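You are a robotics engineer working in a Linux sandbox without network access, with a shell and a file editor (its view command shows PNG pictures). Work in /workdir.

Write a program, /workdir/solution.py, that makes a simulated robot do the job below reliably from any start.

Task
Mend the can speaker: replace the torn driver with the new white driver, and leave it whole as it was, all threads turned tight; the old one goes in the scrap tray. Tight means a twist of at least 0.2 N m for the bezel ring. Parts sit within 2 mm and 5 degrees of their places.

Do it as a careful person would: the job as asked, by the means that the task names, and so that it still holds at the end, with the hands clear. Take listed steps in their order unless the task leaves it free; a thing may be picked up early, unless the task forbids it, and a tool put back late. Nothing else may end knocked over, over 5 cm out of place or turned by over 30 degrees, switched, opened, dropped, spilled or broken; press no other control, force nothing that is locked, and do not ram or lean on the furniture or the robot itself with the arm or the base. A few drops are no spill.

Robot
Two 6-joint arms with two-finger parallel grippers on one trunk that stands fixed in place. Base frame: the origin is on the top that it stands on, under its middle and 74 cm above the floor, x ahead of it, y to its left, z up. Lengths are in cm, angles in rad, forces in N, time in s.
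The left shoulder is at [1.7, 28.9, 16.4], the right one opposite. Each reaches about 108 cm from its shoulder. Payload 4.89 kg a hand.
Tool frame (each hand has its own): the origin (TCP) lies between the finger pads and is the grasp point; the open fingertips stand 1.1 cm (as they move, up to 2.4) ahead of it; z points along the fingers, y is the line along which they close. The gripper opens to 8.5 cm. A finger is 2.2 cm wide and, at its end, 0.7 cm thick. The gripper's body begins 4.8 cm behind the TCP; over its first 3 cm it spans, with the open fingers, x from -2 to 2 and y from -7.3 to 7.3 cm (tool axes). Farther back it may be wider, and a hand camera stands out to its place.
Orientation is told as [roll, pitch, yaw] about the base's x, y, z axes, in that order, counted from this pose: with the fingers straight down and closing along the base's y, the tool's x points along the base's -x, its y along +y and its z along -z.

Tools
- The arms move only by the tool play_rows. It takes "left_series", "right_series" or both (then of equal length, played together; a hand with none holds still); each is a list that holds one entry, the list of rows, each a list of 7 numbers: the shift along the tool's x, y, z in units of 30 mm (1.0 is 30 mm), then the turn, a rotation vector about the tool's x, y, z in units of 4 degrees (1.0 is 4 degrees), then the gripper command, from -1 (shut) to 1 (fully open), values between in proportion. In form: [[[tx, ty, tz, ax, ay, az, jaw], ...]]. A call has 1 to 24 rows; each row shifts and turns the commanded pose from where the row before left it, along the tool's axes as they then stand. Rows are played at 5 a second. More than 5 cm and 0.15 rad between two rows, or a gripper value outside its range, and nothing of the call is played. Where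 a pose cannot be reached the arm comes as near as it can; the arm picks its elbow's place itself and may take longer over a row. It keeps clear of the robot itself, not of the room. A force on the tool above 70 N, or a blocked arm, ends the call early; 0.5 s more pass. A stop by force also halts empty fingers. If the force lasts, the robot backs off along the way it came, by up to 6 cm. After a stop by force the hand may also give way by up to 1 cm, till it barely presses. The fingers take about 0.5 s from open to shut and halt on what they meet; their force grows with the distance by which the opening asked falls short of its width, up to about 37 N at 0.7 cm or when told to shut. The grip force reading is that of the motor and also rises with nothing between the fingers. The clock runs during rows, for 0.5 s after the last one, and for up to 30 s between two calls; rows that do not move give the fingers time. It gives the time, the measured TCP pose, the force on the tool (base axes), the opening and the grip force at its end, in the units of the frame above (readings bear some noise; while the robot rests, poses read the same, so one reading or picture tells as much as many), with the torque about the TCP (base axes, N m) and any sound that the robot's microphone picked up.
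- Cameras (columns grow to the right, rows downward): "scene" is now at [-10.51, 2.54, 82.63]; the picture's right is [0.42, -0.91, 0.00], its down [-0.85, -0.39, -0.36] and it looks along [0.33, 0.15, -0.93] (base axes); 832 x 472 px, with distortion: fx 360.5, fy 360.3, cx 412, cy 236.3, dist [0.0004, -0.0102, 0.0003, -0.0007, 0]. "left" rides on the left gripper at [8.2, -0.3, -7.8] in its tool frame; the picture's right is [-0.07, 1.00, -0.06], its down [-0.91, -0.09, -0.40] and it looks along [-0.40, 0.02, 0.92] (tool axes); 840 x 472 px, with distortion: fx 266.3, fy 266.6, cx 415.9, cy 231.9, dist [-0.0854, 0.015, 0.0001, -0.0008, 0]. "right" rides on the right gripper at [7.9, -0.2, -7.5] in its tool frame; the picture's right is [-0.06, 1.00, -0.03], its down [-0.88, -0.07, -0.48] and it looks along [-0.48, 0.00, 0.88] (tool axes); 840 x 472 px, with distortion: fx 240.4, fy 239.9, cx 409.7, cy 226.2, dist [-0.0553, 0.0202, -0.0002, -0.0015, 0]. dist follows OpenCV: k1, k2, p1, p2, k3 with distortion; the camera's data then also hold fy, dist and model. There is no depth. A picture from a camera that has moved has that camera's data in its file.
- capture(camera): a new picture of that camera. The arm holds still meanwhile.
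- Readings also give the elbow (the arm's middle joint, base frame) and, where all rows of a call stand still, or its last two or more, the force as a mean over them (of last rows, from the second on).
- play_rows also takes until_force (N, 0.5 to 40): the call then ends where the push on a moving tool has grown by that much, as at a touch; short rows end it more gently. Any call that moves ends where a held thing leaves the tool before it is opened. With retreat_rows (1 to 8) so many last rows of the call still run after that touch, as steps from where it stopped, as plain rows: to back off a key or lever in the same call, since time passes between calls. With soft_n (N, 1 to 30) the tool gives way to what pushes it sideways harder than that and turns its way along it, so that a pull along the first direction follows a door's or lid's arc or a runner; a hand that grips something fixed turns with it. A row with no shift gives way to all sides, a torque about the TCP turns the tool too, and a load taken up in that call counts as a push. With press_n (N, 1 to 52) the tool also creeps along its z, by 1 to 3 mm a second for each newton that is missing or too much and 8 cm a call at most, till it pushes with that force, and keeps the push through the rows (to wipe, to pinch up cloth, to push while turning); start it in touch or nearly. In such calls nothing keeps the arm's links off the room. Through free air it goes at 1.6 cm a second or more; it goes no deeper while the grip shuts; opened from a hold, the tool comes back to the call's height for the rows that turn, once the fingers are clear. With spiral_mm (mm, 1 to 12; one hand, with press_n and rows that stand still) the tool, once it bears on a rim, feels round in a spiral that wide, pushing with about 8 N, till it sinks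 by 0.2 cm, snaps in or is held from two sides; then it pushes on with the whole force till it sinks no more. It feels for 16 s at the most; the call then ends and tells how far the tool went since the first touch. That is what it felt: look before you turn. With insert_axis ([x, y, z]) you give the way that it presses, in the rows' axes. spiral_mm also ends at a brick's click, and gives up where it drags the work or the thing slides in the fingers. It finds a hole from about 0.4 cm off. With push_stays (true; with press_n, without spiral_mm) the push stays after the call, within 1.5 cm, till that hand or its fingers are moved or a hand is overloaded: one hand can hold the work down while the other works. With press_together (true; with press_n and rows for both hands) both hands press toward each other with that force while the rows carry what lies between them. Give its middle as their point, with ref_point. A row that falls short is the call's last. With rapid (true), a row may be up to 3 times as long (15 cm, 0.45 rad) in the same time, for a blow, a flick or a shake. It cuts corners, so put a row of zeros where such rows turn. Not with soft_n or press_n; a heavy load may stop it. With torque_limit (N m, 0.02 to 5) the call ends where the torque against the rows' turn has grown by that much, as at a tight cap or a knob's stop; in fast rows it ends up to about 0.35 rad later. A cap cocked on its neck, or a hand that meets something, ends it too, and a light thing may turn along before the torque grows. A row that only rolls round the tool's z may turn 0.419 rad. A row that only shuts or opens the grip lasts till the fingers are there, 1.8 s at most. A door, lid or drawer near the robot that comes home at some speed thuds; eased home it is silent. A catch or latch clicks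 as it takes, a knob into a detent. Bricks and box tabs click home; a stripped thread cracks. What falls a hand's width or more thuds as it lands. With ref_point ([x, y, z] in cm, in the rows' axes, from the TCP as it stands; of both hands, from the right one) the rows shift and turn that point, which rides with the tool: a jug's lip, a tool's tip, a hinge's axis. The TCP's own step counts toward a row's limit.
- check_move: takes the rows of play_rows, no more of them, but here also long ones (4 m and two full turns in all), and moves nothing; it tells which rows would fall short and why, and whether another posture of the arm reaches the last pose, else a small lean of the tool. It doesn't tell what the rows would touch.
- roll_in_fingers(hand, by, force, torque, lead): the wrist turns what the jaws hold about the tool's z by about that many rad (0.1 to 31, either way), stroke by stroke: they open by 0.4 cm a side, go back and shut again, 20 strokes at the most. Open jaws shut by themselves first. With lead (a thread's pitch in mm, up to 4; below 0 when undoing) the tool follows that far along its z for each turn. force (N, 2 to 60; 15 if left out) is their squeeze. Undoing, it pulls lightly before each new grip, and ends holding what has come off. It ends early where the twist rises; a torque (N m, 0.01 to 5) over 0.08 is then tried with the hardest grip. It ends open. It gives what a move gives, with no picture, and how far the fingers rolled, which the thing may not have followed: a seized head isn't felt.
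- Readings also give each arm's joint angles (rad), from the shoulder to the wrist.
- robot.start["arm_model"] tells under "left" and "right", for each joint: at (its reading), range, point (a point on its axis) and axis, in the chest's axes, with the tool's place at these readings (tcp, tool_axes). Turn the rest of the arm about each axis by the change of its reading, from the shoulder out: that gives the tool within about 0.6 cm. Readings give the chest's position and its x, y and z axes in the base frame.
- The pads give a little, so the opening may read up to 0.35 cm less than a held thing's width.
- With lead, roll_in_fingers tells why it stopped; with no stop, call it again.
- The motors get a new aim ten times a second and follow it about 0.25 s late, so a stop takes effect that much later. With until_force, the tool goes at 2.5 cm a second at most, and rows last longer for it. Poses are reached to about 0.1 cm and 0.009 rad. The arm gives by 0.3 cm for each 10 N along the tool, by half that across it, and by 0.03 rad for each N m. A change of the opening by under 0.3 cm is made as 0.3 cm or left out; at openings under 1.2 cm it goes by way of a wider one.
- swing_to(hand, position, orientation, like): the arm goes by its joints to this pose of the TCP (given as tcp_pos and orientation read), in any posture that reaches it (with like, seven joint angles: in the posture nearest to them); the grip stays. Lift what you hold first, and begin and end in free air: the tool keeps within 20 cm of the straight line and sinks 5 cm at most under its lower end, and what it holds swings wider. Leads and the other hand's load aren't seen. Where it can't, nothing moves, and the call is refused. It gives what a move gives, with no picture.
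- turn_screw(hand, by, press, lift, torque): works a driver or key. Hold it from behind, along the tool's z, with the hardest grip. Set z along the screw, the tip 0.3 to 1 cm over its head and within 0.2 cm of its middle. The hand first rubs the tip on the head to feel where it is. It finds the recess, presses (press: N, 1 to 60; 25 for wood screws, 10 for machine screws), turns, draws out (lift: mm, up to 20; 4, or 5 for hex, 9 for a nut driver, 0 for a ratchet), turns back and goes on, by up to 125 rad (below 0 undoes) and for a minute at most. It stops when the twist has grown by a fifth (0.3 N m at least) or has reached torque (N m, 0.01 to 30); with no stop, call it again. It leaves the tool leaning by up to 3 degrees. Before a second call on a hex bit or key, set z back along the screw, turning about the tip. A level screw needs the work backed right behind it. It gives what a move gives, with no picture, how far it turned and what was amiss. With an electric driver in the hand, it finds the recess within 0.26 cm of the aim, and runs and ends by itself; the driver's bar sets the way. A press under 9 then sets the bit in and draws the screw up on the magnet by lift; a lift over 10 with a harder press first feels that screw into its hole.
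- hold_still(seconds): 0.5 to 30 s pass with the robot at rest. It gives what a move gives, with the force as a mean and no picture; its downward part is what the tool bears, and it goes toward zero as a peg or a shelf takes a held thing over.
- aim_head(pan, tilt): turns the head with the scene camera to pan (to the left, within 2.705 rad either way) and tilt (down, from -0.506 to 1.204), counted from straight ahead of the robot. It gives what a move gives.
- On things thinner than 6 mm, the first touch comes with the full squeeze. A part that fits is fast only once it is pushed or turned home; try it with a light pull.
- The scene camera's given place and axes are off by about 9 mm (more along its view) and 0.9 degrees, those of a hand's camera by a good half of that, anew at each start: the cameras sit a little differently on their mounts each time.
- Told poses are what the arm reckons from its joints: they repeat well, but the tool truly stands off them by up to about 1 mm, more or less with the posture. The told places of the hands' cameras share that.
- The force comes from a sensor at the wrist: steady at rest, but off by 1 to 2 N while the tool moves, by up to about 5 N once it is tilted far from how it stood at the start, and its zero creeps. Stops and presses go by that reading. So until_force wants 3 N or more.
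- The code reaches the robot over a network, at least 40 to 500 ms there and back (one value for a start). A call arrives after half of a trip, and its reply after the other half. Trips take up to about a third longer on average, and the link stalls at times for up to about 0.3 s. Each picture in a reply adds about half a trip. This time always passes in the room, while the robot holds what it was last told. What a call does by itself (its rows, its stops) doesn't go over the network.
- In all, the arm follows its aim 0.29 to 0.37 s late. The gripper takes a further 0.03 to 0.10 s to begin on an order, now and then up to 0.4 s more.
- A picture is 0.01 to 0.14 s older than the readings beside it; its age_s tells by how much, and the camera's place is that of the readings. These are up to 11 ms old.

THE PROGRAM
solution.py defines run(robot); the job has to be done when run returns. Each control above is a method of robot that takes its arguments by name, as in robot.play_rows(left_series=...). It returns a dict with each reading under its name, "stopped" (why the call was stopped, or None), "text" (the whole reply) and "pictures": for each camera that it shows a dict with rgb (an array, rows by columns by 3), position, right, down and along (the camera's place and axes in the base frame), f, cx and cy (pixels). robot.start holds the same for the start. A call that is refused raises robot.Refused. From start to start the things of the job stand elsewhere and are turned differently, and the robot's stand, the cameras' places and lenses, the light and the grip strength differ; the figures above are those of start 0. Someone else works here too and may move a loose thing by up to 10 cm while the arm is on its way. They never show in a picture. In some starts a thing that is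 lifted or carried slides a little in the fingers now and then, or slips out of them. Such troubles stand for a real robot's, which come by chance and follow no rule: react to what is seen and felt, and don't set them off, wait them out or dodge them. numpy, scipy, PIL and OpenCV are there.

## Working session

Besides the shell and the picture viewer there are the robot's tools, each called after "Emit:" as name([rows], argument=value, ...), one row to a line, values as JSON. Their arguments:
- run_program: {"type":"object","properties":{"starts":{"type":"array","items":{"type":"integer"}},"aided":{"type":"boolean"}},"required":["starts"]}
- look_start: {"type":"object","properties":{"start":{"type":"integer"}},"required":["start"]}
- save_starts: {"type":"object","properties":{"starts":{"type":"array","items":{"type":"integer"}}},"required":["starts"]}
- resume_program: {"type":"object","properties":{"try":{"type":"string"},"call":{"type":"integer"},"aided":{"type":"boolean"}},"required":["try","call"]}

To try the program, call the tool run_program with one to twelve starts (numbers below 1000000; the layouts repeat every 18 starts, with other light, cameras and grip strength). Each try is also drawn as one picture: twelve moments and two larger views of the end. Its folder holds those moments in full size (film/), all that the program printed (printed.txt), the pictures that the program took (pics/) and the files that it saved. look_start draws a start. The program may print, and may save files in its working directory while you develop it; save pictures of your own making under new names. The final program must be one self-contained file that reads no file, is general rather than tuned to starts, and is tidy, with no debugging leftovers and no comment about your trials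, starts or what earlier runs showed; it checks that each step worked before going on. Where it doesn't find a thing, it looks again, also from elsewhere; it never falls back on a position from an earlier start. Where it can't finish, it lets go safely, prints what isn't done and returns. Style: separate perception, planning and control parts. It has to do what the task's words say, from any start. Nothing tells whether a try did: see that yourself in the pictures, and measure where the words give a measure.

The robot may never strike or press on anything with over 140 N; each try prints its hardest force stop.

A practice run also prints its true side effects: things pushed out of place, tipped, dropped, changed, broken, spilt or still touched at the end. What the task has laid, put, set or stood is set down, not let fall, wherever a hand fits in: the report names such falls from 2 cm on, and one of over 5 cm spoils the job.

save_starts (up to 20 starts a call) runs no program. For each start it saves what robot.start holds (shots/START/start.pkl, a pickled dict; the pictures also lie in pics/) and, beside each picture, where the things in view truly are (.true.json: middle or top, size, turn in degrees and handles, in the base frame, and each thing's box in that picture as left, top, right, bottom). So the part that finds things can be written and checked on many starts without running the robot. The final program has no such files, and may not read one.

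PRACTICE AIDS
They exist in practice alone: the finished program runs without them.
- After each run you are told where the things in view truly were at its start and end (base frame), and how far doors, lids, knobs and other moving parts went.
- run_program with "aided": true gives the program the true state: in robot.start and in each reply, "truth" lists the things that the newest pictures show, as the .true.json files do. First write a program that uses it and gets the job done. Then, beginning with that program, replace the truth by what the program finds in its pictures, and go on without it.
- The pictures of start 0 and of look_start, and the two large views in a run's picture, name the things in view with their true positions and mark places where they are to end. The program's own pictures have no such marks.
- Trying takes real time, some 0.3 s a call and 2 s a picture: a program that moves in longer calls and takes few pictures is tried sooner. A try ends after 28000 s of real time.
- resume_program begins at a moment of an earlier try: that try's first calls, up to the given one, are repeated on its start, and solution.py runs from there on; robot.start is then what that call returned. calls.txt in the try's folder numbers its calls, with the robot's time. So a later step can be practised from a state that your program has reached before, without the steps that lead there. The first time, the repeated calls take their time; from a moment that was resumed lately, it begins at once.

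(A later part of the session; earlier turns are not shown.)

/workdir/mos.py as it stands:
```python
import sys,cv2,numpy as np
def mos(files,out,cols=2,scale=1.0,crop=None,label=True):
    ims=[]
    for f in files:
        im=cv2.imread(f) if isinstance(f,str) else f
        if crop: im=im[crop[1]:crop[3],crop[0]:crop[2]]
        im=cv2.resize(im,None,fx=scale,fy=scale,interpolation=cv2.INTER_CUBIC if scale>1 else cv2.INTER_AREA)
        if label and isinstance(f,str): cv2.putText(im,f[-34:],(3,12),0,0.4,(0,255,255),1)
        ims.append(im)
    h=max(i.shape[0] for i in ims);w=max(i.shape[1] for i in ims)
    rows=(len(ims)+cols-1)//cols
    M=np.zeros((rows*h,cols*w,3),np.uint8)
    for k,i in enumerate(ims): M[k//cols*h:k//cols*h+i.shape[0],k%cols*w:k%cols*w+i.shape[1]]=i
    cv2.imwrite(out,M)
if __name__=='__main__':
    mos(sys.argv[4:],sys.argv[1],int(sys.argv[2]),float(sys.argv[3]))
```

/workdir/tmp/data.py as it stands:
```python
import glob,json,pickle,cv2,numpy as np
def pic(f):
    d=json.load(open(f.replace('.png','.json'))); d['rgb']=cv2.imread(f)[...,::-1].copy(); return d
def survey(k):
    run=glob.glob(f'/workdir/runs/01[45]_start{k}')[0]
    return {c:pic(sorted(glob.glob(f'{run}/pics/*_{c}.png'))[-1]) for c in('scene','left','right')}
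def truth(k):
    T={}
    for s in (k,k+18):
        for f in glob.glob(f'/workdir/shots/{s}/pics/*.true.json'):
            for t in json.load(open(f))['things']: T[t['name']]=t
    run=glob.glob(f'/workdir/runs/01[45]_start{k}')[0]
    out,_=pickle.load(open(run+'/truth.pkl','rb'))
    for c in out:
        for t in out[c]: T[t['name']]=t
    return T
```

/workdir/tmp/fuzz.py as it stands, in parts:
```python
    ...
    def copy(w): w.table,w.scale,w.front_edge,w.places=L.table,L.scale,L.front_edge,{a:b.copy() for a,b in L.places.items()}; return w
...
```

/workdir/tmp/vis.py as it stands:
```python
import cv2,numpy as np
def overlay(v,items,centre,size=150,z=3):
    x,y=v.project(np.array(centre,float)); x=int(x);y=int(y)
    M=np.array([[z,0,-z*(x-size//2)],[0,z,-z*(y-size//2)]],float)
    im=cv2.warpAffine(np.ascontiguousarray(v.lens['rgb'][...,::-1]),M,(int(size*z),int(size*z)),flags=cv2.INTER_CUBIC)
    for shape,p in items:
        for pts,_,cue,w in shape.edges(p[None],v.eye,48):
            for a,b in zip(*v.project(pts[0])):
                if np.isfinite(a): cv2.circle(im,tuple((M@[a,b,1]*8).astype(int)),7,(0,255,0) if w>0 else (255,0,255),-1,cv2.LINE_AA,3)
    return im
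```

```bash
cd /workdir && ls runs/053_start3016 runs/053_start3016/pics | head -100 && cat runs/053_start3016/printed.txt && cat runs/053_start3016/calls.txt | cut -c1-170 | head -300
```

```text
runs/053_start3016:
calls.txt
film
film.png
pics
printed.txt
solution.py

runs/053_start3016/pics:
000_left.json
000_left.png
000_right.json
000_right.png
000_scene.json
000_scene.png
007_scene.json
007_scene.png
008_left.json
008_left.png
009_right.json
009_right.png
010_left.json
010_left.png
011_right.json
011_right.png
015_left.json
015_left.png
018_left.json
018_left.png
020_left.json
020_left.png
023_left.json
023_left.png
025_left.json
025_left.png
028_left.json
028_left.png
035_right.json
035_right.png
037_right.json
037_right.png
040_right.json
040_right.png
042_right.json
042_right.png
045_right.json
045_right.png
047_right.json
047_right.png
051_scene.json
051_scene.png
052_left.json
052_left.png
053_right.json
053_right.png
054_left.json
054_left.png
055_right.json
055_right.png
056_left.json
056_left.png
058_right.json
058_right.png
059_left.json
059_left.png
060_right.json
060_right.png
063_left.json
063_left.png
077_right.json
077_right.png
138_right.json
138_right.png
153_left.json
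153_left.png
154_right.json
154_right.png
158_left.json
158_left.png
179_left.json
179_left.png
180_right.json
180_right.png
184_right.json
184_right.png
204_left.json
204_left.png
205_right.json
205_right.png
208_left.json
208_left.png
218_left.json
218_left.png
233_left.json
233_left.png
243_left.json
243_left.png
244_right.json
244_right.png
247_left.json
Trouble: the grille does not go into its seat
Trouble: the grille does not go into its seat
Trouble: the grille does not go into its seat
Trouble: the grille does not go into its seat
Trouble: the grille does not go into its seat
Not done: the speaker is not closed tight
1 1.3 s aim_head
2 2.5 s play_rows
3 3.4 s play_rows
4 6.1 s play_rows
5 7.8 s play_rows
6 7.9 s capture
7 8.1 s capture
8 8.2 s capture
9 9.3 s capture
10 9.5 s capture
11 20.9 s play_rows
12 24.1 s play_rows
13 24.2 s capture
14 27.8 s play_rows
15 27.9 s capture
16 30.4 s play_rows
17 30.5 s capture
18 33.5 s play_rows
19 33.5 s capture
20 36.3 s play_rows
21 36.4 s capture
22 41.1 s play_rows
23 41.2 s capture
24 45.0 s play_rows
25 47.6 s play_rows
26 50.5 s play_rows
27 53.7 s play_rows
28 53.8 s capture
29 56.7 s play_rows
30 56.8 s capture
31 58.9 s play_rows
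32 59.0 s capture
33 62.7 s play_rows
34 62.8 s capture
35 66.1 s play_rows
36 66.2 s capture
37 68.2 s play_rows
38 68.2 s capture
39 71.8 s play_rows
40 74.4 s play_rows
41 74.7 s capture
42 74.8 s capture
43 75.1 s capture
44 76.2 s capture
45 76.3 s capture
46 80.5 s capture
47 80.6 s capture
48 81.7 s capture
49 81.9 s capture
50 83.2 s play_rows
51 85.3 s play_rows
52 85.3 s capture
53 86.7 s play_rows
54 87.5 s play_rows
55 88.8 s play_rows
56 92.6 s play_rows
57 93.5 s play_rows
58 94.7 s play_rows
59 97.0 s play_rows
60 98.5 s play_rows
61 100.1 s play_rows
62 103.2 s play_rows
63 103.2 s capture
64 104.5 s play_rows
65 109.0 s play_rows
66 109.9 s play_rows
67 110.7 s play_rows
68 111.6 s play_rows
69 113.2 s play_rows
70 114.3 s play_rows
71 118.3 s play_rows
72 120.5 s play_rows
73 122.4 s play_rows
74 124.0 s play_rows
75 127.7 s play_rows
76 128.8 s play_rows
77 132.0 s play_rows
78 133.6 s play_rows
79 137.3 s play_rows
80 139.2 s play_rows
81 142.2 s play_rows
82 143.9 s play_rows
83 147.6 s play_rows
84 149.5 s play_rows
85 152.6 s play_rows
86 154.4 s play_rows
87 158.1 s play_rows
88 159.1 s play_rows
89 162.2 s play_rows
90 163.8 s play_rows
91 167.5 s play_rows
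92 168.5 s play_rows
93 171.6 s play_rows
94 173.4 s play_rows
95 177.1 s play_rows
96 178.6 s play_rows
97 181.7 s play_rows
98 183.4 s play_rows
99 187.1 s play_rows
100 188.1 s play_rows
101 191.4 s play_rows
102 193.4 s play_rows
103 197.1 s play_rows
104 198.0 s play_rows
105 198.9 s play_rows
106 199.8 s play_rows
107 200.6 s play_rows
108 201.5 s play_rows
109 203.1 s play_rows
110 204.6 s play_rows
111 209.5 s play_rows
112 209.6 s capture
113 213.3 s play_rows
114 214.2 s play_rows
115 215.0 s play_rows
116 215.9 s play_rows
117 219.3 s play_rows
118 221.2 s play_rows
119 222.1 s play_rows
120 222.9 s play_rows
121 224.0 s play_rows
122 225.3 s play_rows
123 228.0 s play_rows
124 229.0 s play_rows
125 230.1 s play_rows
126 230.2 s capture
127 230.3 s capture
128 231.9 s play_rows
129 234.0 s play_rows
130 234.1 s capture
131 235.4 s play_rows
132 237.7 s play_rows
133 238.6 s play_rows
134 239.4 s play_rows
135 240.3 s play_rows
136 241.9 s play_rows
137 243.4 s play_rows
138 246.3 s play_rows
139 247.2 s play_rows
140 248.1 s play_rows
141 251.5 s play_rows
142 253.5 s play_rows
143 254.3 s play_rows
144 255.2 s play_rows
145 256.2 s play_rows
146 257.5 s play_rows
147 260.0 s play_rows
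148 261.0 s play_rows
149 261.1 s capture
150 261.2 s capture
151 264.2 s play_rows
152 265.3 s play_rows
153 267.5 s play_rows
154 267.6 s capture
155 269.0 s play_rows
156 271.2 s play_rows
157 272.1 s play_rows
158 273.0 s play_rows
159 274.6 s play_rows
160 276.1 s play_rows
161 279.8 s play_rows
162 280.6 s play_rows
163 284.1 s play_rows
164 286.1 s play_rows
165 287.0 s play_rows
166 287.9 s play_rows
167 289.0 s play_rows
168 290.3 s play_rows
169 293.8 s play_rows
170 294.8 s play_rows
171 297.7 s play_rows
172 297.8 s capture
173 297.9 s capture
174 299.1 s play_rows
175 301.7 s play_rows
176 301.8 s capture
177 303.1 s play_rows
178 305.4 s play_rows
179 306.2 s play_rows
180 307.1 s play_rows
181 308.0 s play_rows
182 309.6 s play_rows
183 311.2 s play_rows
184 315.3 s play_rows
185 315.4 s capture
186 317.3 s play_rows
187 318.1 s play_rows
188 319.0 s play_rows
189 319.9 s play_rows
190 323.9 s play_rows
191 324.7 s play_rows
192 325.6 s play_rows
193 326.6 s play_rows
194 327.9 s play_rows
195 330.2 s play_rows
196 331.2 s play_rows
197 332.5 s play_rows
198 334.8 s play_rows
199 334.9 s capture
200 336.2 s play_rows
201 337.0 s play_rows
202 338.2 s play_rows
203 342.3 s play_rows
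204 343.2 s play_rows
205 344.4 s play_rows
206 346.7 s play_rows
207 348.0 s play_rows
208 348.0 s capture
209 348.1 s capture
210 349.3 s play_rows
211 351.6 s play_rows
212 351.7 s capture
213 353.0 s play_rows
214 355.3 s play_rows
215 356.2 s play_rows
216 357.0 s play_rows
217 357.9 s play_rows
218 359.5 s play_rows
219 361.0 s play_rows
220 364.1 s play_rows
221 364.2 s capture
222 366.5 s play_rows
223 367.4 s play_rows
224 368.3 s play_rows
225 369.1 s play_rows
226 372.5 s play_rows
227 373.4 s play_rows
228 374.8 s play_rows
229 375.9 s play_rows
230 376.0 s capture
231 378.3 s play_rows
232 379.3 s play_rows
233 380.2 s play_rows
234 383.4 s play_rows
235 384.2 s play_rows
236 385.7 s play_rows
237 386.7 s play_rows
238 386.8 s capture
239 389.1 s play_rows
240 390.0 s play_rows
241 390.9 s play_rows
242 391.7 s play_rows
243 394.9 s play_rows
244 395.8 s play_rows
245 397.2 s play_rows
246 398.3 s play_rows
247 398.4 s capture
248 400.7 s play_rows
249 403.9 s play_rows
250 404.8 s play_rows
251 406.2 s play_rows
252 407.3 s play_rows
253 407.4 s capture
254 409.7 s play_rows
255 412.8 s play_rows
256 413.7 s play_rows
257 415.1 s play_rows
258 416.2 s play_rows
259 416.3 s capture
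260 418.6 s play_rows
261 419.5 s play_rows
262 422.6 s play_rows
263 423.5 s play_rows
264 425.0 s play_rows
265 428.7 s play_rows
266 432.1 s play_rows
267 434.4 s play_rows
268 435.2 s play_rows
269 436.1 s play_rows
270 437.2 s play_rows
271 438.4 s play_rows
272 440.7 s play_rows
273 441.8 s play_rows
274 441.9 s capture
275 442.0 s capture
276 443.2 s play_rows
277 445.5 s play_rows
278 445.6 s capture
279 446.9 s play_rows
280 449.2 s play_rows
281 450.0 s play_rows
282 450.9 s play_rows
283 451.7 s play_rows
284 453.4 s play_rows
285 454.8 s play_rows
286 458.0 s play_rows
287 458.1 s capture
288 460.5 s play_rows
289 461.3 s play_rows
290 462.2 s play_rows
291 463.2 s play_rows
292 466.3 s play_rows
293 467.1 s play_rows
294 468.6 s play_rows
295 469.7 s play_rows
296 469.8 s capture
297 472.1 s play_rows
298 475.5 s play_rows
299 476.3 s play_rows
300 477.8 s play_rows
```

View /workdir/runs/053_start3016/film.png

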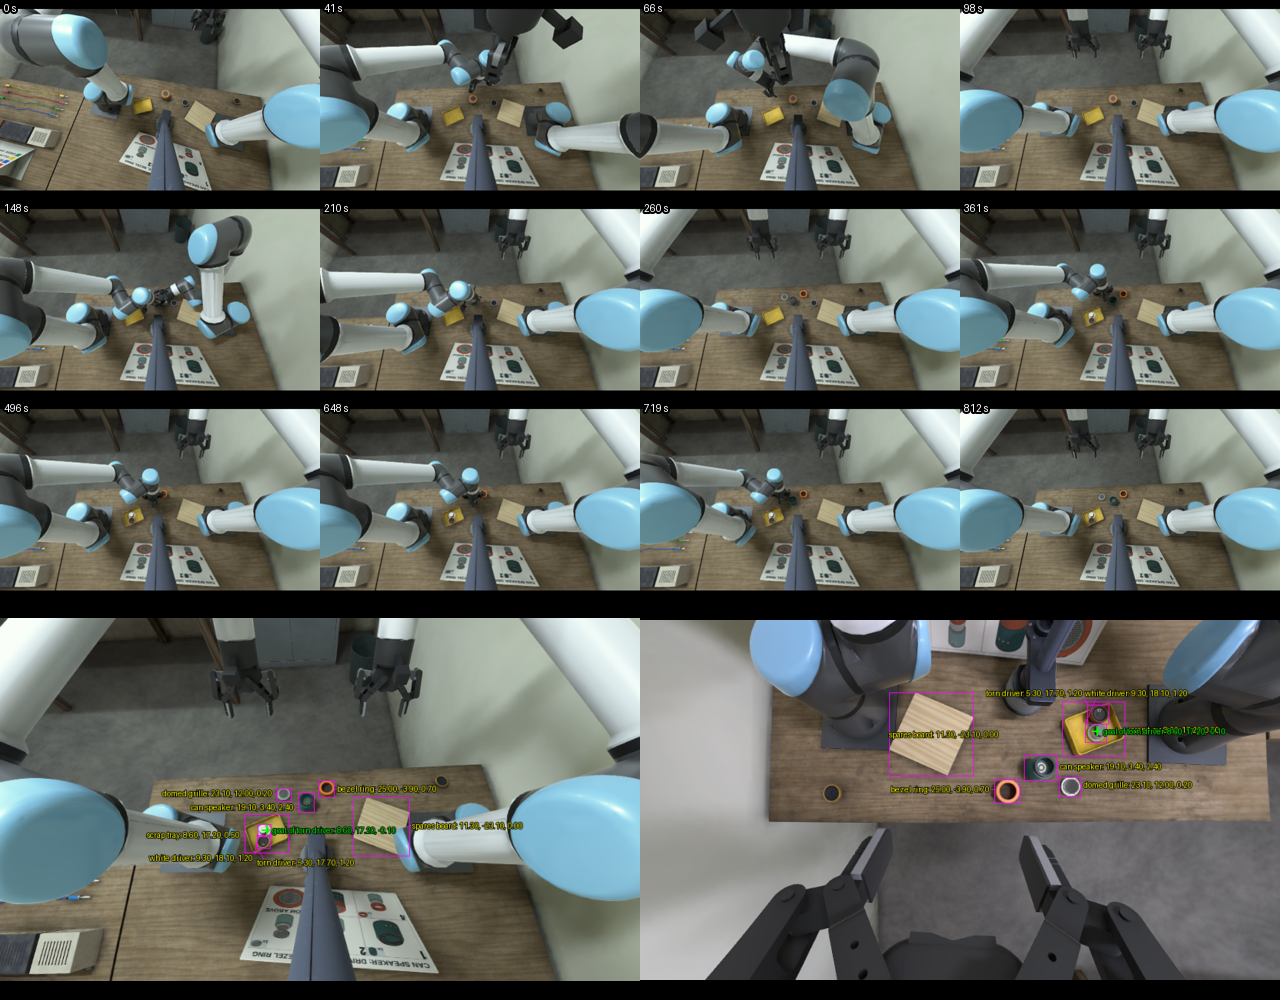

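Emit:
look_start(start=3016)

```text
t: 0.0
left_tcp_pos: [54.02, 37.54, 31.56]
left_orientation: [0.0, 0.0, -0.002]
left_force: [0.2, 0.1, -0.1]
left_moment: [-0.01, 0.03, 0.0]
left_gripper_width: 8.51
left_grip_force: 0.1
left_joint angles: [-0.19, -0.065, 0.0, 1.714, 1.649, 1.571, -0.19]
left_elbow: [3.41, 40.79, 58.81]
right_tcp_pos: [46.69, -8.54, 35.78]
right_orientation: [-0.002, 0.002, -0.002]
right_force: [0.1, -0.1, 0.1]
right_moment: [0.01, 0.03, 0.01]
right_gripper_width: 8.51
right_grip_force: 0.0
right_joint angles: [0.431, 0.044, 0.0, 1.497, 1.539, 1.571, 0.433]
right_elbow: [7.39, -40.59, 58.89]
chest position: [0.01, -0.0, 16.4]
chest axes: [[1.0, -0.0003, 0.0], [0.0003, 1.0, 0.0], [0.0, 0.0, 1.0]]
head pan, tilt: [0.241, 1.239]
pictures: runs/054_start3016/pics/000_scene.png, runs/054_start3016/pics/000_right.png, runs/054_start3016/pics/000_left.png
```

```bash
cd /workdir && cat src/7_job.py
```

```text
# ======================================================================================
# The job
# ======================================================================================

MOST_STEPS, MOST_REPEATS = 40, 4


class Repair:
    """Picks each step from how the things stand, so that it can go on after any mishap."""

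    def __init__(self, robot):
        self.worker = Worker(robot)
        self.world = self.worker.world
        self.ready = False
        self.work_spot = None      # where the can was found fit to be worked on
        self.home = None           # where the can has to be put back
        self.feeling = None        # how a hand comes down on the can to feel its top
        self.felt_whole = None     # what it felt before the speaker was opened
        self.cramped = []          # places from which parts had to be put aside
        self.tight = False

    def is_seated(self, part):
        return part in self.world.stack and part not in self.world.places

    def is_scrapped(self):
        return TORN_DRIVER in self.world.places and self.world.support(self.world.places[TORN_DRIVER]) is TRAY

    def next_step(self):
        stack = self.world.stack
        if not self.ready:
            return self.get_ready
        if not self.tight and (self.work_spot is None or distance(self.work_spot, self.world.place(CAN)) > 1.5):
            return self.make_room
        if stack != MENDED[:len(stack)] or not all(map(self.is_seated, stack)):
            return self.take_off_ring if self.is_seated(RING) else partial(self.put_aside, stack[-1])
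        if not self.is_scrapped():
            return partial(self.pick_up if TORN_DRIVER in self.world.toppled else self.put_aside, TORN_DRIVER)
        for part in MENDED:
            if not self.is_seated(part):
                return partial(self.pick_up if part in self.world.toppled else self.fit, part)
        if not self.tight:
            return self.tighten_ring
        return None if self.home is None else self.put_can_back

    def undone(self):
        goals = {"the torn driver is not in the tray": self.is_scrapped(),
                 "the white driver is not in the can": self.is_seated(WHITE_DRIVER),
                 "the speaker is not closed tight": self.tight,
                 "the speaker is not back at its place": self.home is None}
        return [complaint for complaint, reached in goals.items() if not reached]

    def planned(self, part, *choices):
        """The carry to the first choice of targets that has one within reach."""
        for targets in choices:
            carry = plan_carry(self.world, part, targets, self.worker.held)
            if carry:
                return carry
        raise Failure(f"there is no room to move the {part.name}")

    def parking_spots(self, part, shunned=()):
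        def bother(spot):
            complaints = sum(distance(spot, place) < 5 for place in self.cramped)
            return distance(spot, near) + abs(spot[0] - ROOMIEST_X) + 10 * complaints

        near = self.world.place(CAN) if CAN in self.world.places else self.worker.held.place
        spots = [spot for spot in free_spots(self.world, part, near, 2.5)
                 if all(distance(spot, place) > 11 for place in shunned)]
        return sorted(spots, key=bother)[:25]

    def move(self, part, carry):
        was_toppled = part in self.world.toppled
        if part is CAN and self.home is None:
            self.home = self.world.place(CAN)
        if not self.worker.held:
            self.worker.take(carry, part)
        self.worker.set_down(carry)
        self.worker.rest(carry.side)
        if was_toppled:
            self.world.lose_track_of(part)

    def stands_right(self, part, proud=0.0):
        return -2 * FLUSH < self.worker.feel_top(part, self.feeling) - self.felt_whole < proud + FLUSH

    def turner(self):
        vise = plan_vise(self.world)
        if vise is None:
            self.work_spot = None
            raise Failure("there is no room for both hands at the can")
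        turner = RingTurner(self.worker, vise)
        turner.close_in()
        return turner

    # ----- steps -----

    def get_ready(self):
        self.worker.leave_start()
        self.worker.survey_room()
        self.worker.calibrate()
        self.world.places = {CAN: self.world.places[CAN]}
        self.worker.survey_room()
        self.worker.sought = [thing for thing in LOOSE_THINGS if thing in (*self.world.places, *PARTS)]
        self.ready = True

    def make_room(self):
        carry = plan_work_spot(self.world)
        if carry:
            self.move(CAN, carry)
        self.feeling = plan_feeling(self.world)
        if self.feeling is None:
            raise Failure("there is no room to work on the can")
        self.work_spot = self.world.place(CAN).copy()

    def take_off_ring(self):
        if self.felt_whole is None:
            self.felt_whole = self.worker.feel_top(GRILLE, self.feeling)
        self.turner().unscrew()
        self.worker.glance(OTHER[self.worker.held.side])
        self.put_aside(RING)

    def put_aside(self, part):
        """Brings the part to the tray or to a free spot; a thing that keeps the hands from it goes first."""
        if part in self.world.places:
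            self.cramped.append(self.world.places[part])
        neighbour = None if self.worker.held else hindrance(self.world, part)
        if neighbour:
            self.move(neighbour, self.planned(neighbour, self.parking_spots(neighbour, [self.world.place(part)])))
        in_tray = tray_spots(self.world) if part is TORN_DRIVER else []
        self.move(part, self.planned(part, in_tray, self.parking_spots(part)))

    def pick_up(self, part):
        """Puts a toppled part aside in the best way for which there is room, or else for which room can be made."""
        world = self.world
        ways = ways_to_take(world.toppled[part], world.places[part])
        tests = (partial(plan_carry, targets=self.parking_spots(part)), hindrance)
        for has_room, (shape, place) in product(tests, ways):
            world.note(part, shape, place)
            if has_room(world, part):
                break
        self.put_aside(part)

    def fit(self, part):
        carry = plan_carry(self.world, part, [self.world.seat(part)], most_tilt=MOST_TILT_ONTO_CAN)
        if carry is None:
            self.put_aside(part)
            return
        self.worker.take(carry, part)
        self.worker.seat(carry)
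        self.worker.rest(carry.side)
        if not self.stands_right(part, 1.4 * part.proud):
            self.world.places[part] = self.world.seat(part)
            raise Failure(f"the {part.name} does not stand at its height")

    def tighten_ring(self):
        twist = self.turner().tighten()
        self.worker.withdraw()
        if twist is None or not self.stands_right(RING):
            self.world.places[GRILLE] = self.world.seat(GRILLE)
            raise Failure("the bezel ring did not screw down on the grille")
        self.tight = True
        print(f"The bezel ring is tight at {twist:.2f} N m.")

    def put_can_back(self):
        nearby = [np.r_[spot[:3], self.home[3:]] for spot in free_spots(self.world, CAN, self.home, 1.0)[:8]]
        self.move(CAN, self.planned(CAN, [self.home], nearby))
        self.home = None

    # ----- mishaps -----

    def recover(self, failure=None):
        """Frees both hands and brings them to rest."""
        worker = self.worker
        if isinstance(failure, Missed) and failure.thing in PARTS:
            self.world.lose_track_of(failure.thing)
        if not worker.note_loss():
            self.world.snags = [*self.world.snags, failure] if isinstance(failure, Blocked) else []
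        if worker.held:
            self.put_aside(worker.held.part)
        worker.withdraw()

    def give_up(self):
        """Lets go safely and tells what is left undone."""
        for attempt in (self.recover, self.worker.unload, self.worker.withdraw):
            with suppress(Failure):
                attempt()
        print("Not done:", "; ".join(self.undone()) or "the last look at the work")

    def carry_out(self):
        step, troubles = self.get_ready, Counter()
        for _ in range(MOST_STEPS):
            try:
                step()
                if self.ready:
                    self.worker.survey()
                step = self.next_step()
            except Failure as failure:
                print("Trouble:", failure)
                troubles[str(failure)] += 1
                if troubles[str(failure)] > MOST_REPEATS:
                    break
                step = partial(self.recover, failure)
            if step is None:
                print("The speaker is mended.")
                return
        self.give_up()


def run(robot):
    Repair(robot).carry_out()
```

View /workdir/runs/054_start3016/pics/000_right.png

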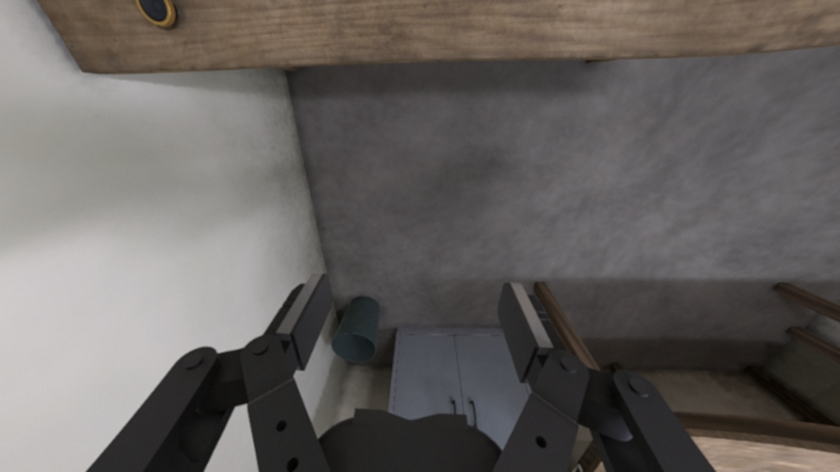

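```bash
cd /workdir && cat src/6_skills.py
```

```text
class Worker:
    """Looks at, takes and puts the things, and keeps the model of them up to date."""

    def __init__(self, robot):
        self.rig, self.world = Rig(robot), World()
        self.mounts = {}
        self.sought = LOOSE_THINGS
        self.held = None

    # ----- getting about -----

    def hand(self, side):
        hand = Hand(self.rig.pose(side), self.rig.opening(side))
        if self.held and self.held.side == side:
            hand.load = load_balls(self.world.shape(self.held.part), self.held.place, self.held.pose)
        return hand

    def space(self, side):
        return Space(side, self.world.table, self.world.solids(), self.hand(OTHER[side]), self.world.snags)

    def go(self, side, goal, space=None):
        if pose_distance(self.rig.pose(side), goal) > 1.0:
            way = Router(space or self.space(side), self.hand(side), goal).way()
            self.rig.move(side, way[1:], 2.0 if self.held else 4.0)

    def leave_start(self):
        """Brings both hands to rest, high above whatever may stand on the table."""
        self.rig.aim_head(0.0, 1.2)
        for side in SIDES:
            self.rig.rise(side, max(38 - self.rig.pose(side)[2], 0), 3.0)
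        for side in sorted(SIDES, key=lambda side: -self.space(side).gap(REST[side], self.hand(side))[0]):
            self.go(side, REST[side], replace(self.space(side), table=30.0))

    def rest(self, first):
        for side in (first, OTHER[first]):
            self.go(side, REST[side])
            self.rig.grip(side, FULL_OPENING)

    def back_off(self, side):
        """Loosens shut fingers and lifts them straight up, as far as there is room."""
        if self.rig.asked_opening[side] == 0:
            self.rig.grip(side, min(self.rig.opening(side) + 1.3, FULL_OPENING))
        hand, fixtures = self.hand(side), replace(self.world, clutter=[]).solids(without=LOOSE_THINGS)
        poses = shifted(hand.pose, np.outer(np.arange(0, 9, 0.5), UP))
        gaps = replace(self.space(side), solids=fixtures).gap(poses, hand)
        clear = np.logical_and.accumulate((gaps > min(gaps[0] - 0.1, 1)) & (poses[:, 2] < self.world.table + 12))
        if clear.any():
            self.rig.move(side, poses[clear][-1:], 1.5)

    def withdraw(self):
        """Brings both hands to rest from wherever they are, the one that works from above first."""
        def lateness(side):
            pose = self.rig.pose(side)
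            return pose[2] > 30, pose[4]

        for side in sorted(SIDES, key=lateness):
            self.back_off(side)
            self.go(side, REST[side])
            self.rig.grip(side, FULL_OPENING)

    # ----- looking and feeling -----

    def view(self, camera):
        return View(self.rig.picture(camera), self.mounts.get(camera, np.zeros(6)))

    def views_from_elsewhere(self):
        for side, pose in OUTLOOKS:
            if self.space(side).gap(pose, self.hand(side))[0] > TRAVEL_GAP:
                self.go(side, pose)
                yield self.view(side)
                self.go(side, REST[side])

    def views_round(self, side, point):
        self.go(OTHER[side], plan_aside(self.world, OTHER[side]))
        for pose in plan_viewpoints(self.space(side), self.hand(side), point, 6):
            self.go(side, pose)
            yield self.view(side)
        self.rest(side)

    def searches(self, views, thing):
        """Ever more thorough searches; each gives a shape, and a place if it finds the thing."""
        world = self.world
        if thing is TORN_DRIVER:
            yield thing, find_in_tray(views, world)
        if thing in PARTS:
            spots = odd_spots(views, world, thing)
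            yield identify(views, world, thing, spots, UNMISTAKABLE)
            yield thing, find_on_can(views, world, thing)
            for spot in spots[:3]:
                close_ups = [view for side in SIDES for view in self.views_round(side, spot[:3] + 5 * UP)]
                yield identify(views + close_ups, world, thing, [spot], UNMISTAKABLE)
            yield identify(views, world, thing, spots, AGREED)
        yield thing, find_on_table(views, world, thing)
        yield thing, find_on_table(views, replace(world, last_seen={}), thing)

    def find_anywhere(self, views, thing):
        for shape, place in self.searches(views, thing):
            if place is not None:
                return shape, place
        raise Failure(f"the {thing.name} is nowhere to be seen")

    def survey(self):
        """Looks over the table from the resting hands, and from elsewhere for what has strayed or is missing."""
        world, views = self.world, [self.view(side) for side in SIDES]
        gone = [thing for thing in self.sought if thing not in world.stack and not is_in_place(views, world, thing)]
        for thing in gone:
            world.lose_track_of(thing)
        world.clutter = []
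        more_views = self.views_from_elsewhere()
        for thing in gone:
            strayed = thing in PARTS and thing in world.last_seen
            place = None if strayed else find_on_table(views, world, thing)
            if place is not None:
                world.note(thing, thing, place)
            elif thing not in (BOARD, BRASS_DRIVER):
                views += more_views
                world.note(thing, *self.find_anywhere(views, thing))
            elif thing in world.last_seen:
                world.note(thing, thing, world.last_seen[thing])

    def glance(self, side):
        """Notes as clutter where one resting hand sees parts that have been moved."""
        world, views = self.world, [self.view(side)]
        for part in PARTS:
            if part in world.places and part not in world.stack and not is_in_place(views, world, part):
                place = find_on_table(views, replace(world, last_seen=world.places), part)
                world.clutter += [] if place is None else [part.solid(place)]

    def survey_room(self):
        world, views = self.world, [self.view(camera) for camera in ("scene", *SIDES)]
        leaflet = find_leaflet(views[0], views[1:], world.table)
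        if leaflet is not None:
            world.places[LEAFLET] = leaflet
        self.survey()
        world.front_edge = find_front_edge(views, world)

    def sight(self, view, thing):
        """Measures from close by where the thing stands, unless another one hides it."""
        world = self.world
        thing = thing if thing in world.places else CAN
        place = look(view, world.shape(thing), world.places[thing], free_height=thing in world.stack)
        if place is not None:
            world.places[thing] = place
        elif thing in world.stack or not is_hidden(view, world.places[thing], screens(world, thing)):
            raise Missed(thing, "is not where it was")

    def calibrate(self):
        """Finds how the hands' cameras sit on their mounts, and with that the table's height."""
        world = self.world
        top = world.places[CAN][:3] + SPEAKER.height * world.scale * UP
        self.mounts, sightings = {}, {}
        for side in SIDES:
            seen = [sighting(view, SPEAKER, world.places[CAN]) for view in self.views_round(side, top)]
            sightings[side] = list(filter(None, seen))
        self.mounts, top, scale = solve_mounts(sightings, top, world.scale)
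        world.resize(top[2] - SPEAKER.height * scale, scale)
        world.places[CAN][:2] = top[:2]

    def hover_over(self, side, part, yaw, tilt):
        """Looks at a standing part from close by and stops just above it; tells the pose that grasps it."""
        def way_in():
            return approach(shape, grasp_poses(shape, self.world.place(part), yaw, tilt))

        shape = self.world.shape(part)
        self.rig.grip(side, clear_opening(part, self.world.scale))
        self.go(side, way_in()[0])
        if not shape.lean:
            self.sight(self.view(side), part)
        _, near, grasp = way_in()
        self.rig.move(side, [near], 1.5)
        return grasp

    def feel_top(self, part, reach):
        """How far above its seat a part on the can stands, as the fingertips feel it."""
        world, rig, side = self.world, self.rig, reach.side
        opening = part.bore * world.scale
        self.go(OTHER[side], reach.idle)
        pose = self.hover_over(side, part, reach.yaw_from, 0.0)
        pose[2] = world.seat(part)[2] + part.height * world.scale + fingertip_reach(opening)
        rig.move(side, [shifted(pose, 2.5 * UP)], 1.0)
        rig.grip(side, opening)
        height = rig.touch(side, 3.2) - pose[2]
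        rig.rise(side, 2.5)
        self.rest(side)
        return height

    # ----- taking and putting -----

    def reach_for(self, side, part, yaw, tilt):
        grasp = self.hover_over(side, part, yaw, tilt)
        self.rig.move(side, [grasp], 0.45, until_force=6.0)
        self.rig.settle(side, grasp)
        self.shut_on(side, part)

    def shut_on(self, side, part):
        shape = self.world.shape(part)
        width = 2 * (shape.grip_radius or shape.radius) * self.world.scale
        if not (width / 2 if shape.lean else width - 0.3) < self.rig.grip(side, 0.0) < width + 0.3:
            raise Missed(part, f"is not between the {side} hand's fingers")

    def note_taken(self, side, part, place):
        self.held = Grip(side, part, righted(self.rig.pose(side), part, self.world.shape(part), place), place)
        self.world.remove(part)

    def note_loss(self):
        """Forgets the held part if it has slipped out of the fingers; tells whether it has."""
        lost = self.held is not None and not self.rig.is_squeezing(self.held.side)
        if lost:
            self.world.last_seen[self.held.part] = self.held.place_at(self.rig.pose(self.held.side))
            self.held = None
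        return lost

    def take(self, carry, part):
        self.go(OTHER[carry.side], carry.idle)
        self.reach_for(carry.side, part, carry.yaw_from, carry.tilt)
        self.note_taken(carry.side, part, self.world.place(part))
        self.rig.rise(carry.side, CAN_LIFT if part is CAN else part.headroom)

    def check_grip(self, view):
        """Measures how the held part sits in the fingers."""
        grip, pose = self.held, self.rig.pose(self.held.side)
        expected = grip.place_at(pose)
        place = look(view, grip.part, expected)
        if place is None or distance(place, expected) > SLID:
            raise Failure(f"the {grip.part.name} has slid in the fingers")
        self.held = replace(grip, pose=np.r_[pose[:4], grip.pose[4]], place=place)

    def lower(self, pose):
        """Sets the held part down from above the pose; tells how far above it the part came to rest."""
        side = self.held.side
        clearance = self.rig.pose(side)[2] - pose[2]
        self.rig.settle(side, shifted(pose, clearance * UP))
        height = self.rig.touch(side, clearance + 1.4) - pose[2]
        if not self.rig.is_squeezing(side):
            raise Failure(f"the {self.held.part.name} slipped out of the fingers")
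        return height

    def let_go(self):
        """Opens the fingers and lifts them clear."""
        side, part = self.held.side, self.held.part
        self.held = None
        self.rig.rise(side, 0.1)
        self.rig.grip(side, clear_opening(part, self.world.scale))
        self.rig.rise(side, part.headroom, 1.5)

    def unload(self):
        """Sets whatever is still held down on the spot."""
        if self.held and not self.note_loss():
            self.rig.touch(self.held.side, self.rig.pose(self.held.side)[2] - self.world.table)
            self.let_go()

    def set_down(self, carry):
        """Puts the held part on the table or into the tray."""
        side, part = self.held.side, self.held.part
        if carry.idle is not REST[OTHER[side]]:
            self.go(OTHER[side], carry.idle)
        pose = self.held.pose_for(carry.target, carry.yaw_to)
        self.go(side, shifted(pose, (CAN_LIFT if part is CAN else part.headroom) * UP))
        height = self.lower(pose)
        if not -1.2 < height < part.slide:
            self.world.clutter.append(part.solid(carry.target))
            self.rig.rise(side, 1.5)
            raise Failure(f"the {part.name} found no firm stand")
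        place = self.held.place_at(self.rig.pose(side))
        self.world.places[part] = np.r_[place[:2], carry.target[2], place[3:]]
        self.let_go()

    def seat(self, carry):
        """Puts the held part on the can, trying a little off to the sides if it does not drop in."""
        side, part, world = self.held.side, self.held.part, self.world
        limit = 0.18 if part is GRILLE else 0.7
        for ahead, aside in SEAT_SEARCH:
            self.go(side, approach(part, self.held.pose_for(world.seat(part), carry.yaw_to))[0])
            view = self.view(side)
            self.check_grip(view)
            self.sight(view, CAN)
            target = shifted(world.seat(part), [ahead, aside] @ heading(carry.yaw_to + np.array([0, np.pi / 2])))
            _, near, pose = approach(part, self.held.pose_for(target, carry.yaw_to))
            self.rig.move(side, [near, shifted(pose, part.height * UP)], 1.0)
            if -0.4 < self.lower(pose) < limit:
                world.stack.append(part)
                self.let_go()
                return
            self.rig.move(side, [near], 1.0)
        raise Failure(f"the {part.name} does not go into its seat")


class RingTurner:
    """Turns the bezel ring stroke by stroke while the other hand holds the can."""

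    def __init__(self, worker, vise):
        self.worker, self.rig, self.world, self.vise = worker, worker.rig, worker.world, vise
        self.side = OTHER[vise.holder]
        self.opening = clear_opening(RING, self.world.scale)
        self.idle_force, self.idle_twist = np.zeros(3), 0.0

    def poses(self, yaws, lift):
        return shifted(grasp_poses(RING, self.world.seat(RING), yaws, TURNING_TILT), np.multiply.outer(lift, UP))

    def arc(self, start, end, lift, step, feed=0.0):
        yaws = np.linspace(start, end, 2 + int(abs(end - start) / step))[1:]
        return self.rig.rows_through(self.side, self.poses(yaws, lift + feed * (yaws - start)))

    def yaw(self):
        return self.vise.yaw + (self.rig.pose(self.side)[3] - self.vise.yaw + np.pi) % (2 * np.pi) - np.pi

    def pull(self):
        return self.idle_force[2] - self.rig.force(self.side)[2]

    def twist(self):
        return self.rig.twist(self.side) - self.idle_twist

    def close_in(self):
        vise, middle = self.vise, (self.vise.low + self.vise.high) / 2
        self.worker.reach_for(vise.holder, CAN_FOOT, vise.yaw, vise.tilt)
        point, axes = self.rig.frame(vise.holder)
        self.world.places[CAN][:2] += axes[:2, 1] * ((point - self.world.places[CAN][:3])[:2] @ axes[:2, 1])
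        _, near, grasp = approach(RING, self.poses(middle, 0.0))
        self.rig.grip(self.side, self.opening)
        self.worker.go(self.side, near)
        self.rig.move(self.side, [grasp], 0.45, until_force=6.0)

    def swing_open(self, yaw, lift):
        self.rig.grip(self.side, self.opening)
        if self.rig.play(self.side, self.arc(self.yaw(), yaw, lift, 8 * DEG)):
            raise Failure("the turning hand met something")

    def regrip(self, yaw, lift):
        self.swing_open(yaw, lift)
        self.idle_force, self.idle_twist = self.rig.force(self.side), self.rig.twist(self.side)
        self.worker.shut_on(self.side, RING)

    def stroke(self, start, end, lift, step, torque):
        """Takes a new grip at the start and turns; tells by how much, and whether the ring resisted."""
        self.regrip(start, lift)
        stopped = self.rig.play(self.side, self.arc(start, end, lift, step, THREAD_LEAD), torque_limit=torque)
        return abs(self.yaw() - start), bool(stopped)

    def comes_off(self):
        """Pulls at the ring; it ends lifted if it follows, and else where it was."""
        start = self.rig.pose(self.side)
        for lift in np.linspace(0, RING_PULL, 6)[1:]:
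            self.rig.move(self.side, [shifted(start, lift * UP)])
            if self.pull() > 6.0:
                self.rig.move(self.side, [start])
                return False
        return True

    def unscrew(self):
        """Ends with the ring in the turning hand and the other hand at rest."""
        turned = 0.0
        while turned < THREAD_TURN or not self.comes_off():
            if turned > 2 * THREAD_TURN:
                raise Failure("the bezel ring does not come off")
            lift = THREAD_LEAD * min(turned, THREAD_TURN)
            turned += max(self.stroke(self.vise.low, self.vise.high, lift, 6 * DEG, 1.5)[0], 0.5)
        self.worker.note_taken(self.side, RING, shifted(self.world.seat(RING), (RING.proud + RING_PULL) * UP))
        self.rig.rise(self.side, RING.headroom + RING.slide - RING_PULL)
        self.rig.grip(self.vise.holder, clear_opening(CAN, self.world.scale))
        self.worker.go(self.vise.holder, REST[self.vise.holder])

    def firm_up(self, lift):
        """Turns on in small steps to well over the twist asked for; tells that twist, or None if the ring gives."""
        if self.yaw() - self.vise.low < 36 * DEG:
            self.regrip(self.vise.high, lift)
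        before, after = self.poses(np.array([0, -2 * DEG]), 0.0)
        firm_steps = 0
        for _ in range(18):
            self.rig.play(self.side, self.rig.rows_through(self.side, np.linspace(before, after, 4)[1:], before))
            firm_steps += self.twist() > 1.5 * TIGHT
            if self.twist() > 2.75 * TIGHT or firm_steps == 7:
                return self.twist()
        return None

    def tighten(self):
        """Tells the twist with which the ring got tight, or None if it did not."""
        turned, twist = 0.0, None
        while turned < 2 * THREAD_TURN and twist is None:
            lift = THREAD_LEAD * max(THREAD_TURN - turned, 0.0)
            angle, resisted = self.stroke(self.vise.high, self.vise.low, lift, 5 * DEG, TIGHT)
            turned += max(angle, 1.0 if resisted else 0.5)
            twist = self.firm_up(lift) if resisted else None
        self.swing_open((self.vise.low + self.vise.high) / 2, 0.0)
        return twist
```

```bash
cd /workdir && ls runs/053_start3016/pics/*.png | xargs -n1 basename | tr '\n' ' '; cat tmp/crops.py; cat build.sh; cat tmp/load.py
```

```text
000_left.png 000_right.png 000_scene.png 007_scene.png 008_left.png 009_right.png 010_left.png 011_right.png 015_left.png 018_left.png 020_left.png 023_left.png 025_left.png 028_left.png 035_right.png 037_right.png 040_right.png 042_right.png 045_right.png 047_right.png 051_scene.png 052_left.png 053_right.png 054_left.png 055_right.png 056_left.png 058_right.png 059_left.png 060_right.png 063_left.png 077_right.png 138_right.png 153_left.png 154_right.png 158_left.png 179_left.png 180_right.png 184_right.png 204_left.png 205_right.png 208_left.png 218_left.png 233_left.png 243_left.png 244_right.png 247_left.png 257_left.png 266_left.png 275_left.png 284_left.png 291_left.png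 297_left.png 313_left.png 314_right.png 318_left.png 327_left.png 337_left.png 343_left.png 349_left.png 359_left.png 365_left.png 386_left.png 387_right.png 390_left.png 398_left.png 404_left.png 410_left.png 416_left.png 423_left.png 432_left.png 447_left.png 448_right.png 451_left.png 457_left.png 467_left.png 476_left.png 485_left.png 495_left.png 504_left.png 521_left.png 522_right.png 525_left.png 531_left.png 540_left.png 547_left.png 554_left.png 560_left.png 567_left.png exec(open('tmp/load.py').read())
def crops(run,name,ns,sh):
    r=Run(run); ims=[]; sc=r.looks[-1]['guess'][4]
    for n in ns:
        v=r.view(n); t=r.caps[n-1][1][TN.get(name,name)]; p=np.r_[t['centre'][:2],r.foot(n,'can')[2],0,sc]
        q,s=match(v,sh,p,[.8,.8,0,np.pi*bool(sh.lean),0],.2); x,y=v.project(np.array(t['centre'])); d=np.linalg.norm(v.eye-p[:3])
        if not (0<x<840 and 0<y<472): continue
        k=int(v.lens['f']*12/d); im=cv2.resize(cv2.getRectSubPix(np.uint8(v.lens['rgb']),(k,k),(float(x),float(y))),(128,128),interpolation=cv2.INTER_CUBIC)
        cv2.putText(im,'%d %.2f'%(n,s),(2,12),0,.42,(255,255,0)); ims.append(im)
    ims+=[ims[0]*0]*(-len(ims)%10); return np.vstack([np.hstack(ims[i:i+10]) for i in range(0,len(ims),10)])
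if __name__=='__main__':
    L,F=TOPPLED[WHITE_DRIVER]
    cv2.imwrite('tmp/o.png',np.vstack([crops('051_start227','white driver',range(83,103),L),crops('051_start224','white driver',[68,69,70,71,72,77,78,79,80,83],F)])[...,::-1]); print('drawn')
#!/bin/bash
cd /workdir; cat $(ls src/[0-9]*.py | LC_ALL=C sort) > solution.py
for f in "$@"; do cat src/dev_$f.py >> solution.py; done
python3 -m pyflakes solution.py 2>/dev/null | head; python3 -c "compile(open('solution.py').read(),'s','exec')"; wc -l solution.py
import sys,time,glob; sys.path[:0]=['/workdir/tmp','/workdir']
from data import *
from mos import mos
from vis import overlay
for _f in sorted(glob.glob('/workdir/src/[0-9]*.py')): exec(compile(open(_f).read(),_f,'exec'))
np.set_printoptions(precision=2,suppress=True,linewidth=200)
BYNAME={t.name:t for t in (TRAY,BOARD,CAN,WHITE_DRIVER,BRASS_DRIVER,LEAFLET,RING,GRILLE,TORN_DRIVER)}
def world_of(k):
    a,b,c,d=pickle.load(open('/workdir/tmp/worlds.pkl','rb'))[k]
    return World(a,b,c,{BYNAME[n]:p for n,p in d.items()})
TN={'can':'can speaker','grille':'domed grille','brass driver':'full-range driver'}
class Run:
    def __init__(s,d):
        s.d=d if d.startswith('/') else '/workdir/runs/'+d; s.looks,s.caps=pickle.load(open(s.d+'/looks.pkl','rb'))[:2]
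        s.files=[f for f in sorted(glob.glob(s.d+'/pics/*.png')) if not f.split('/')[-1].startswith('000')]
        s.files=s.files[len(s.files)-len(s.caps):] if len(s.files)>len(s.caps)+1 else s.files
        s.fix={}
        for l in s.looks:
            p=json.load(open(s.files[l['n']-1].replace('.png','.json'))); A=np.array([p['right'],p['down'],p['along']]).T
            s.fix[s.caps[l['n']-1][0]]=np.r_[Rotation.from_matrix(A.T@l['axes']).as_rotvec(),A.T@(l['eye']-p['position'])]
    def view(s,n,fix=True): return View(pic(s.files[n-1]),s.fix.get(s.caps[n-1][0],np.zeros(6)) if fix else np.zeros(6))
    def foot(s,n,name):
        t=s.caps[n-1][1][TN.get(name,name)]; return np.r_[t['centre'][:2],t['foot_top_z'][0]]
```

```bash
cd /workdir && python3 -c "
import cv2,numpy as np
d='runs/053_start3016/pics/'
ns='059_left 138_right 153_left 158_left 179_left 184_right 204_left 208_left 218_left 233_left 243_left 247_left 257_left 266_left 275_left 313_left'.split()
ims=[]
for n in ns:
    im=cv2.imread(d+n+'.png')[0:300,220:620].copy(); cv2.putText(im,n,(3,15),0,.6,(0,255,255),2); ims.append(im)
cv2.imwrite('tmp/o.png',np.vstack([np.hstack(ims[i:i+4]) for i in range(0,16,4)]))
"
```

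```text
(no output)
```

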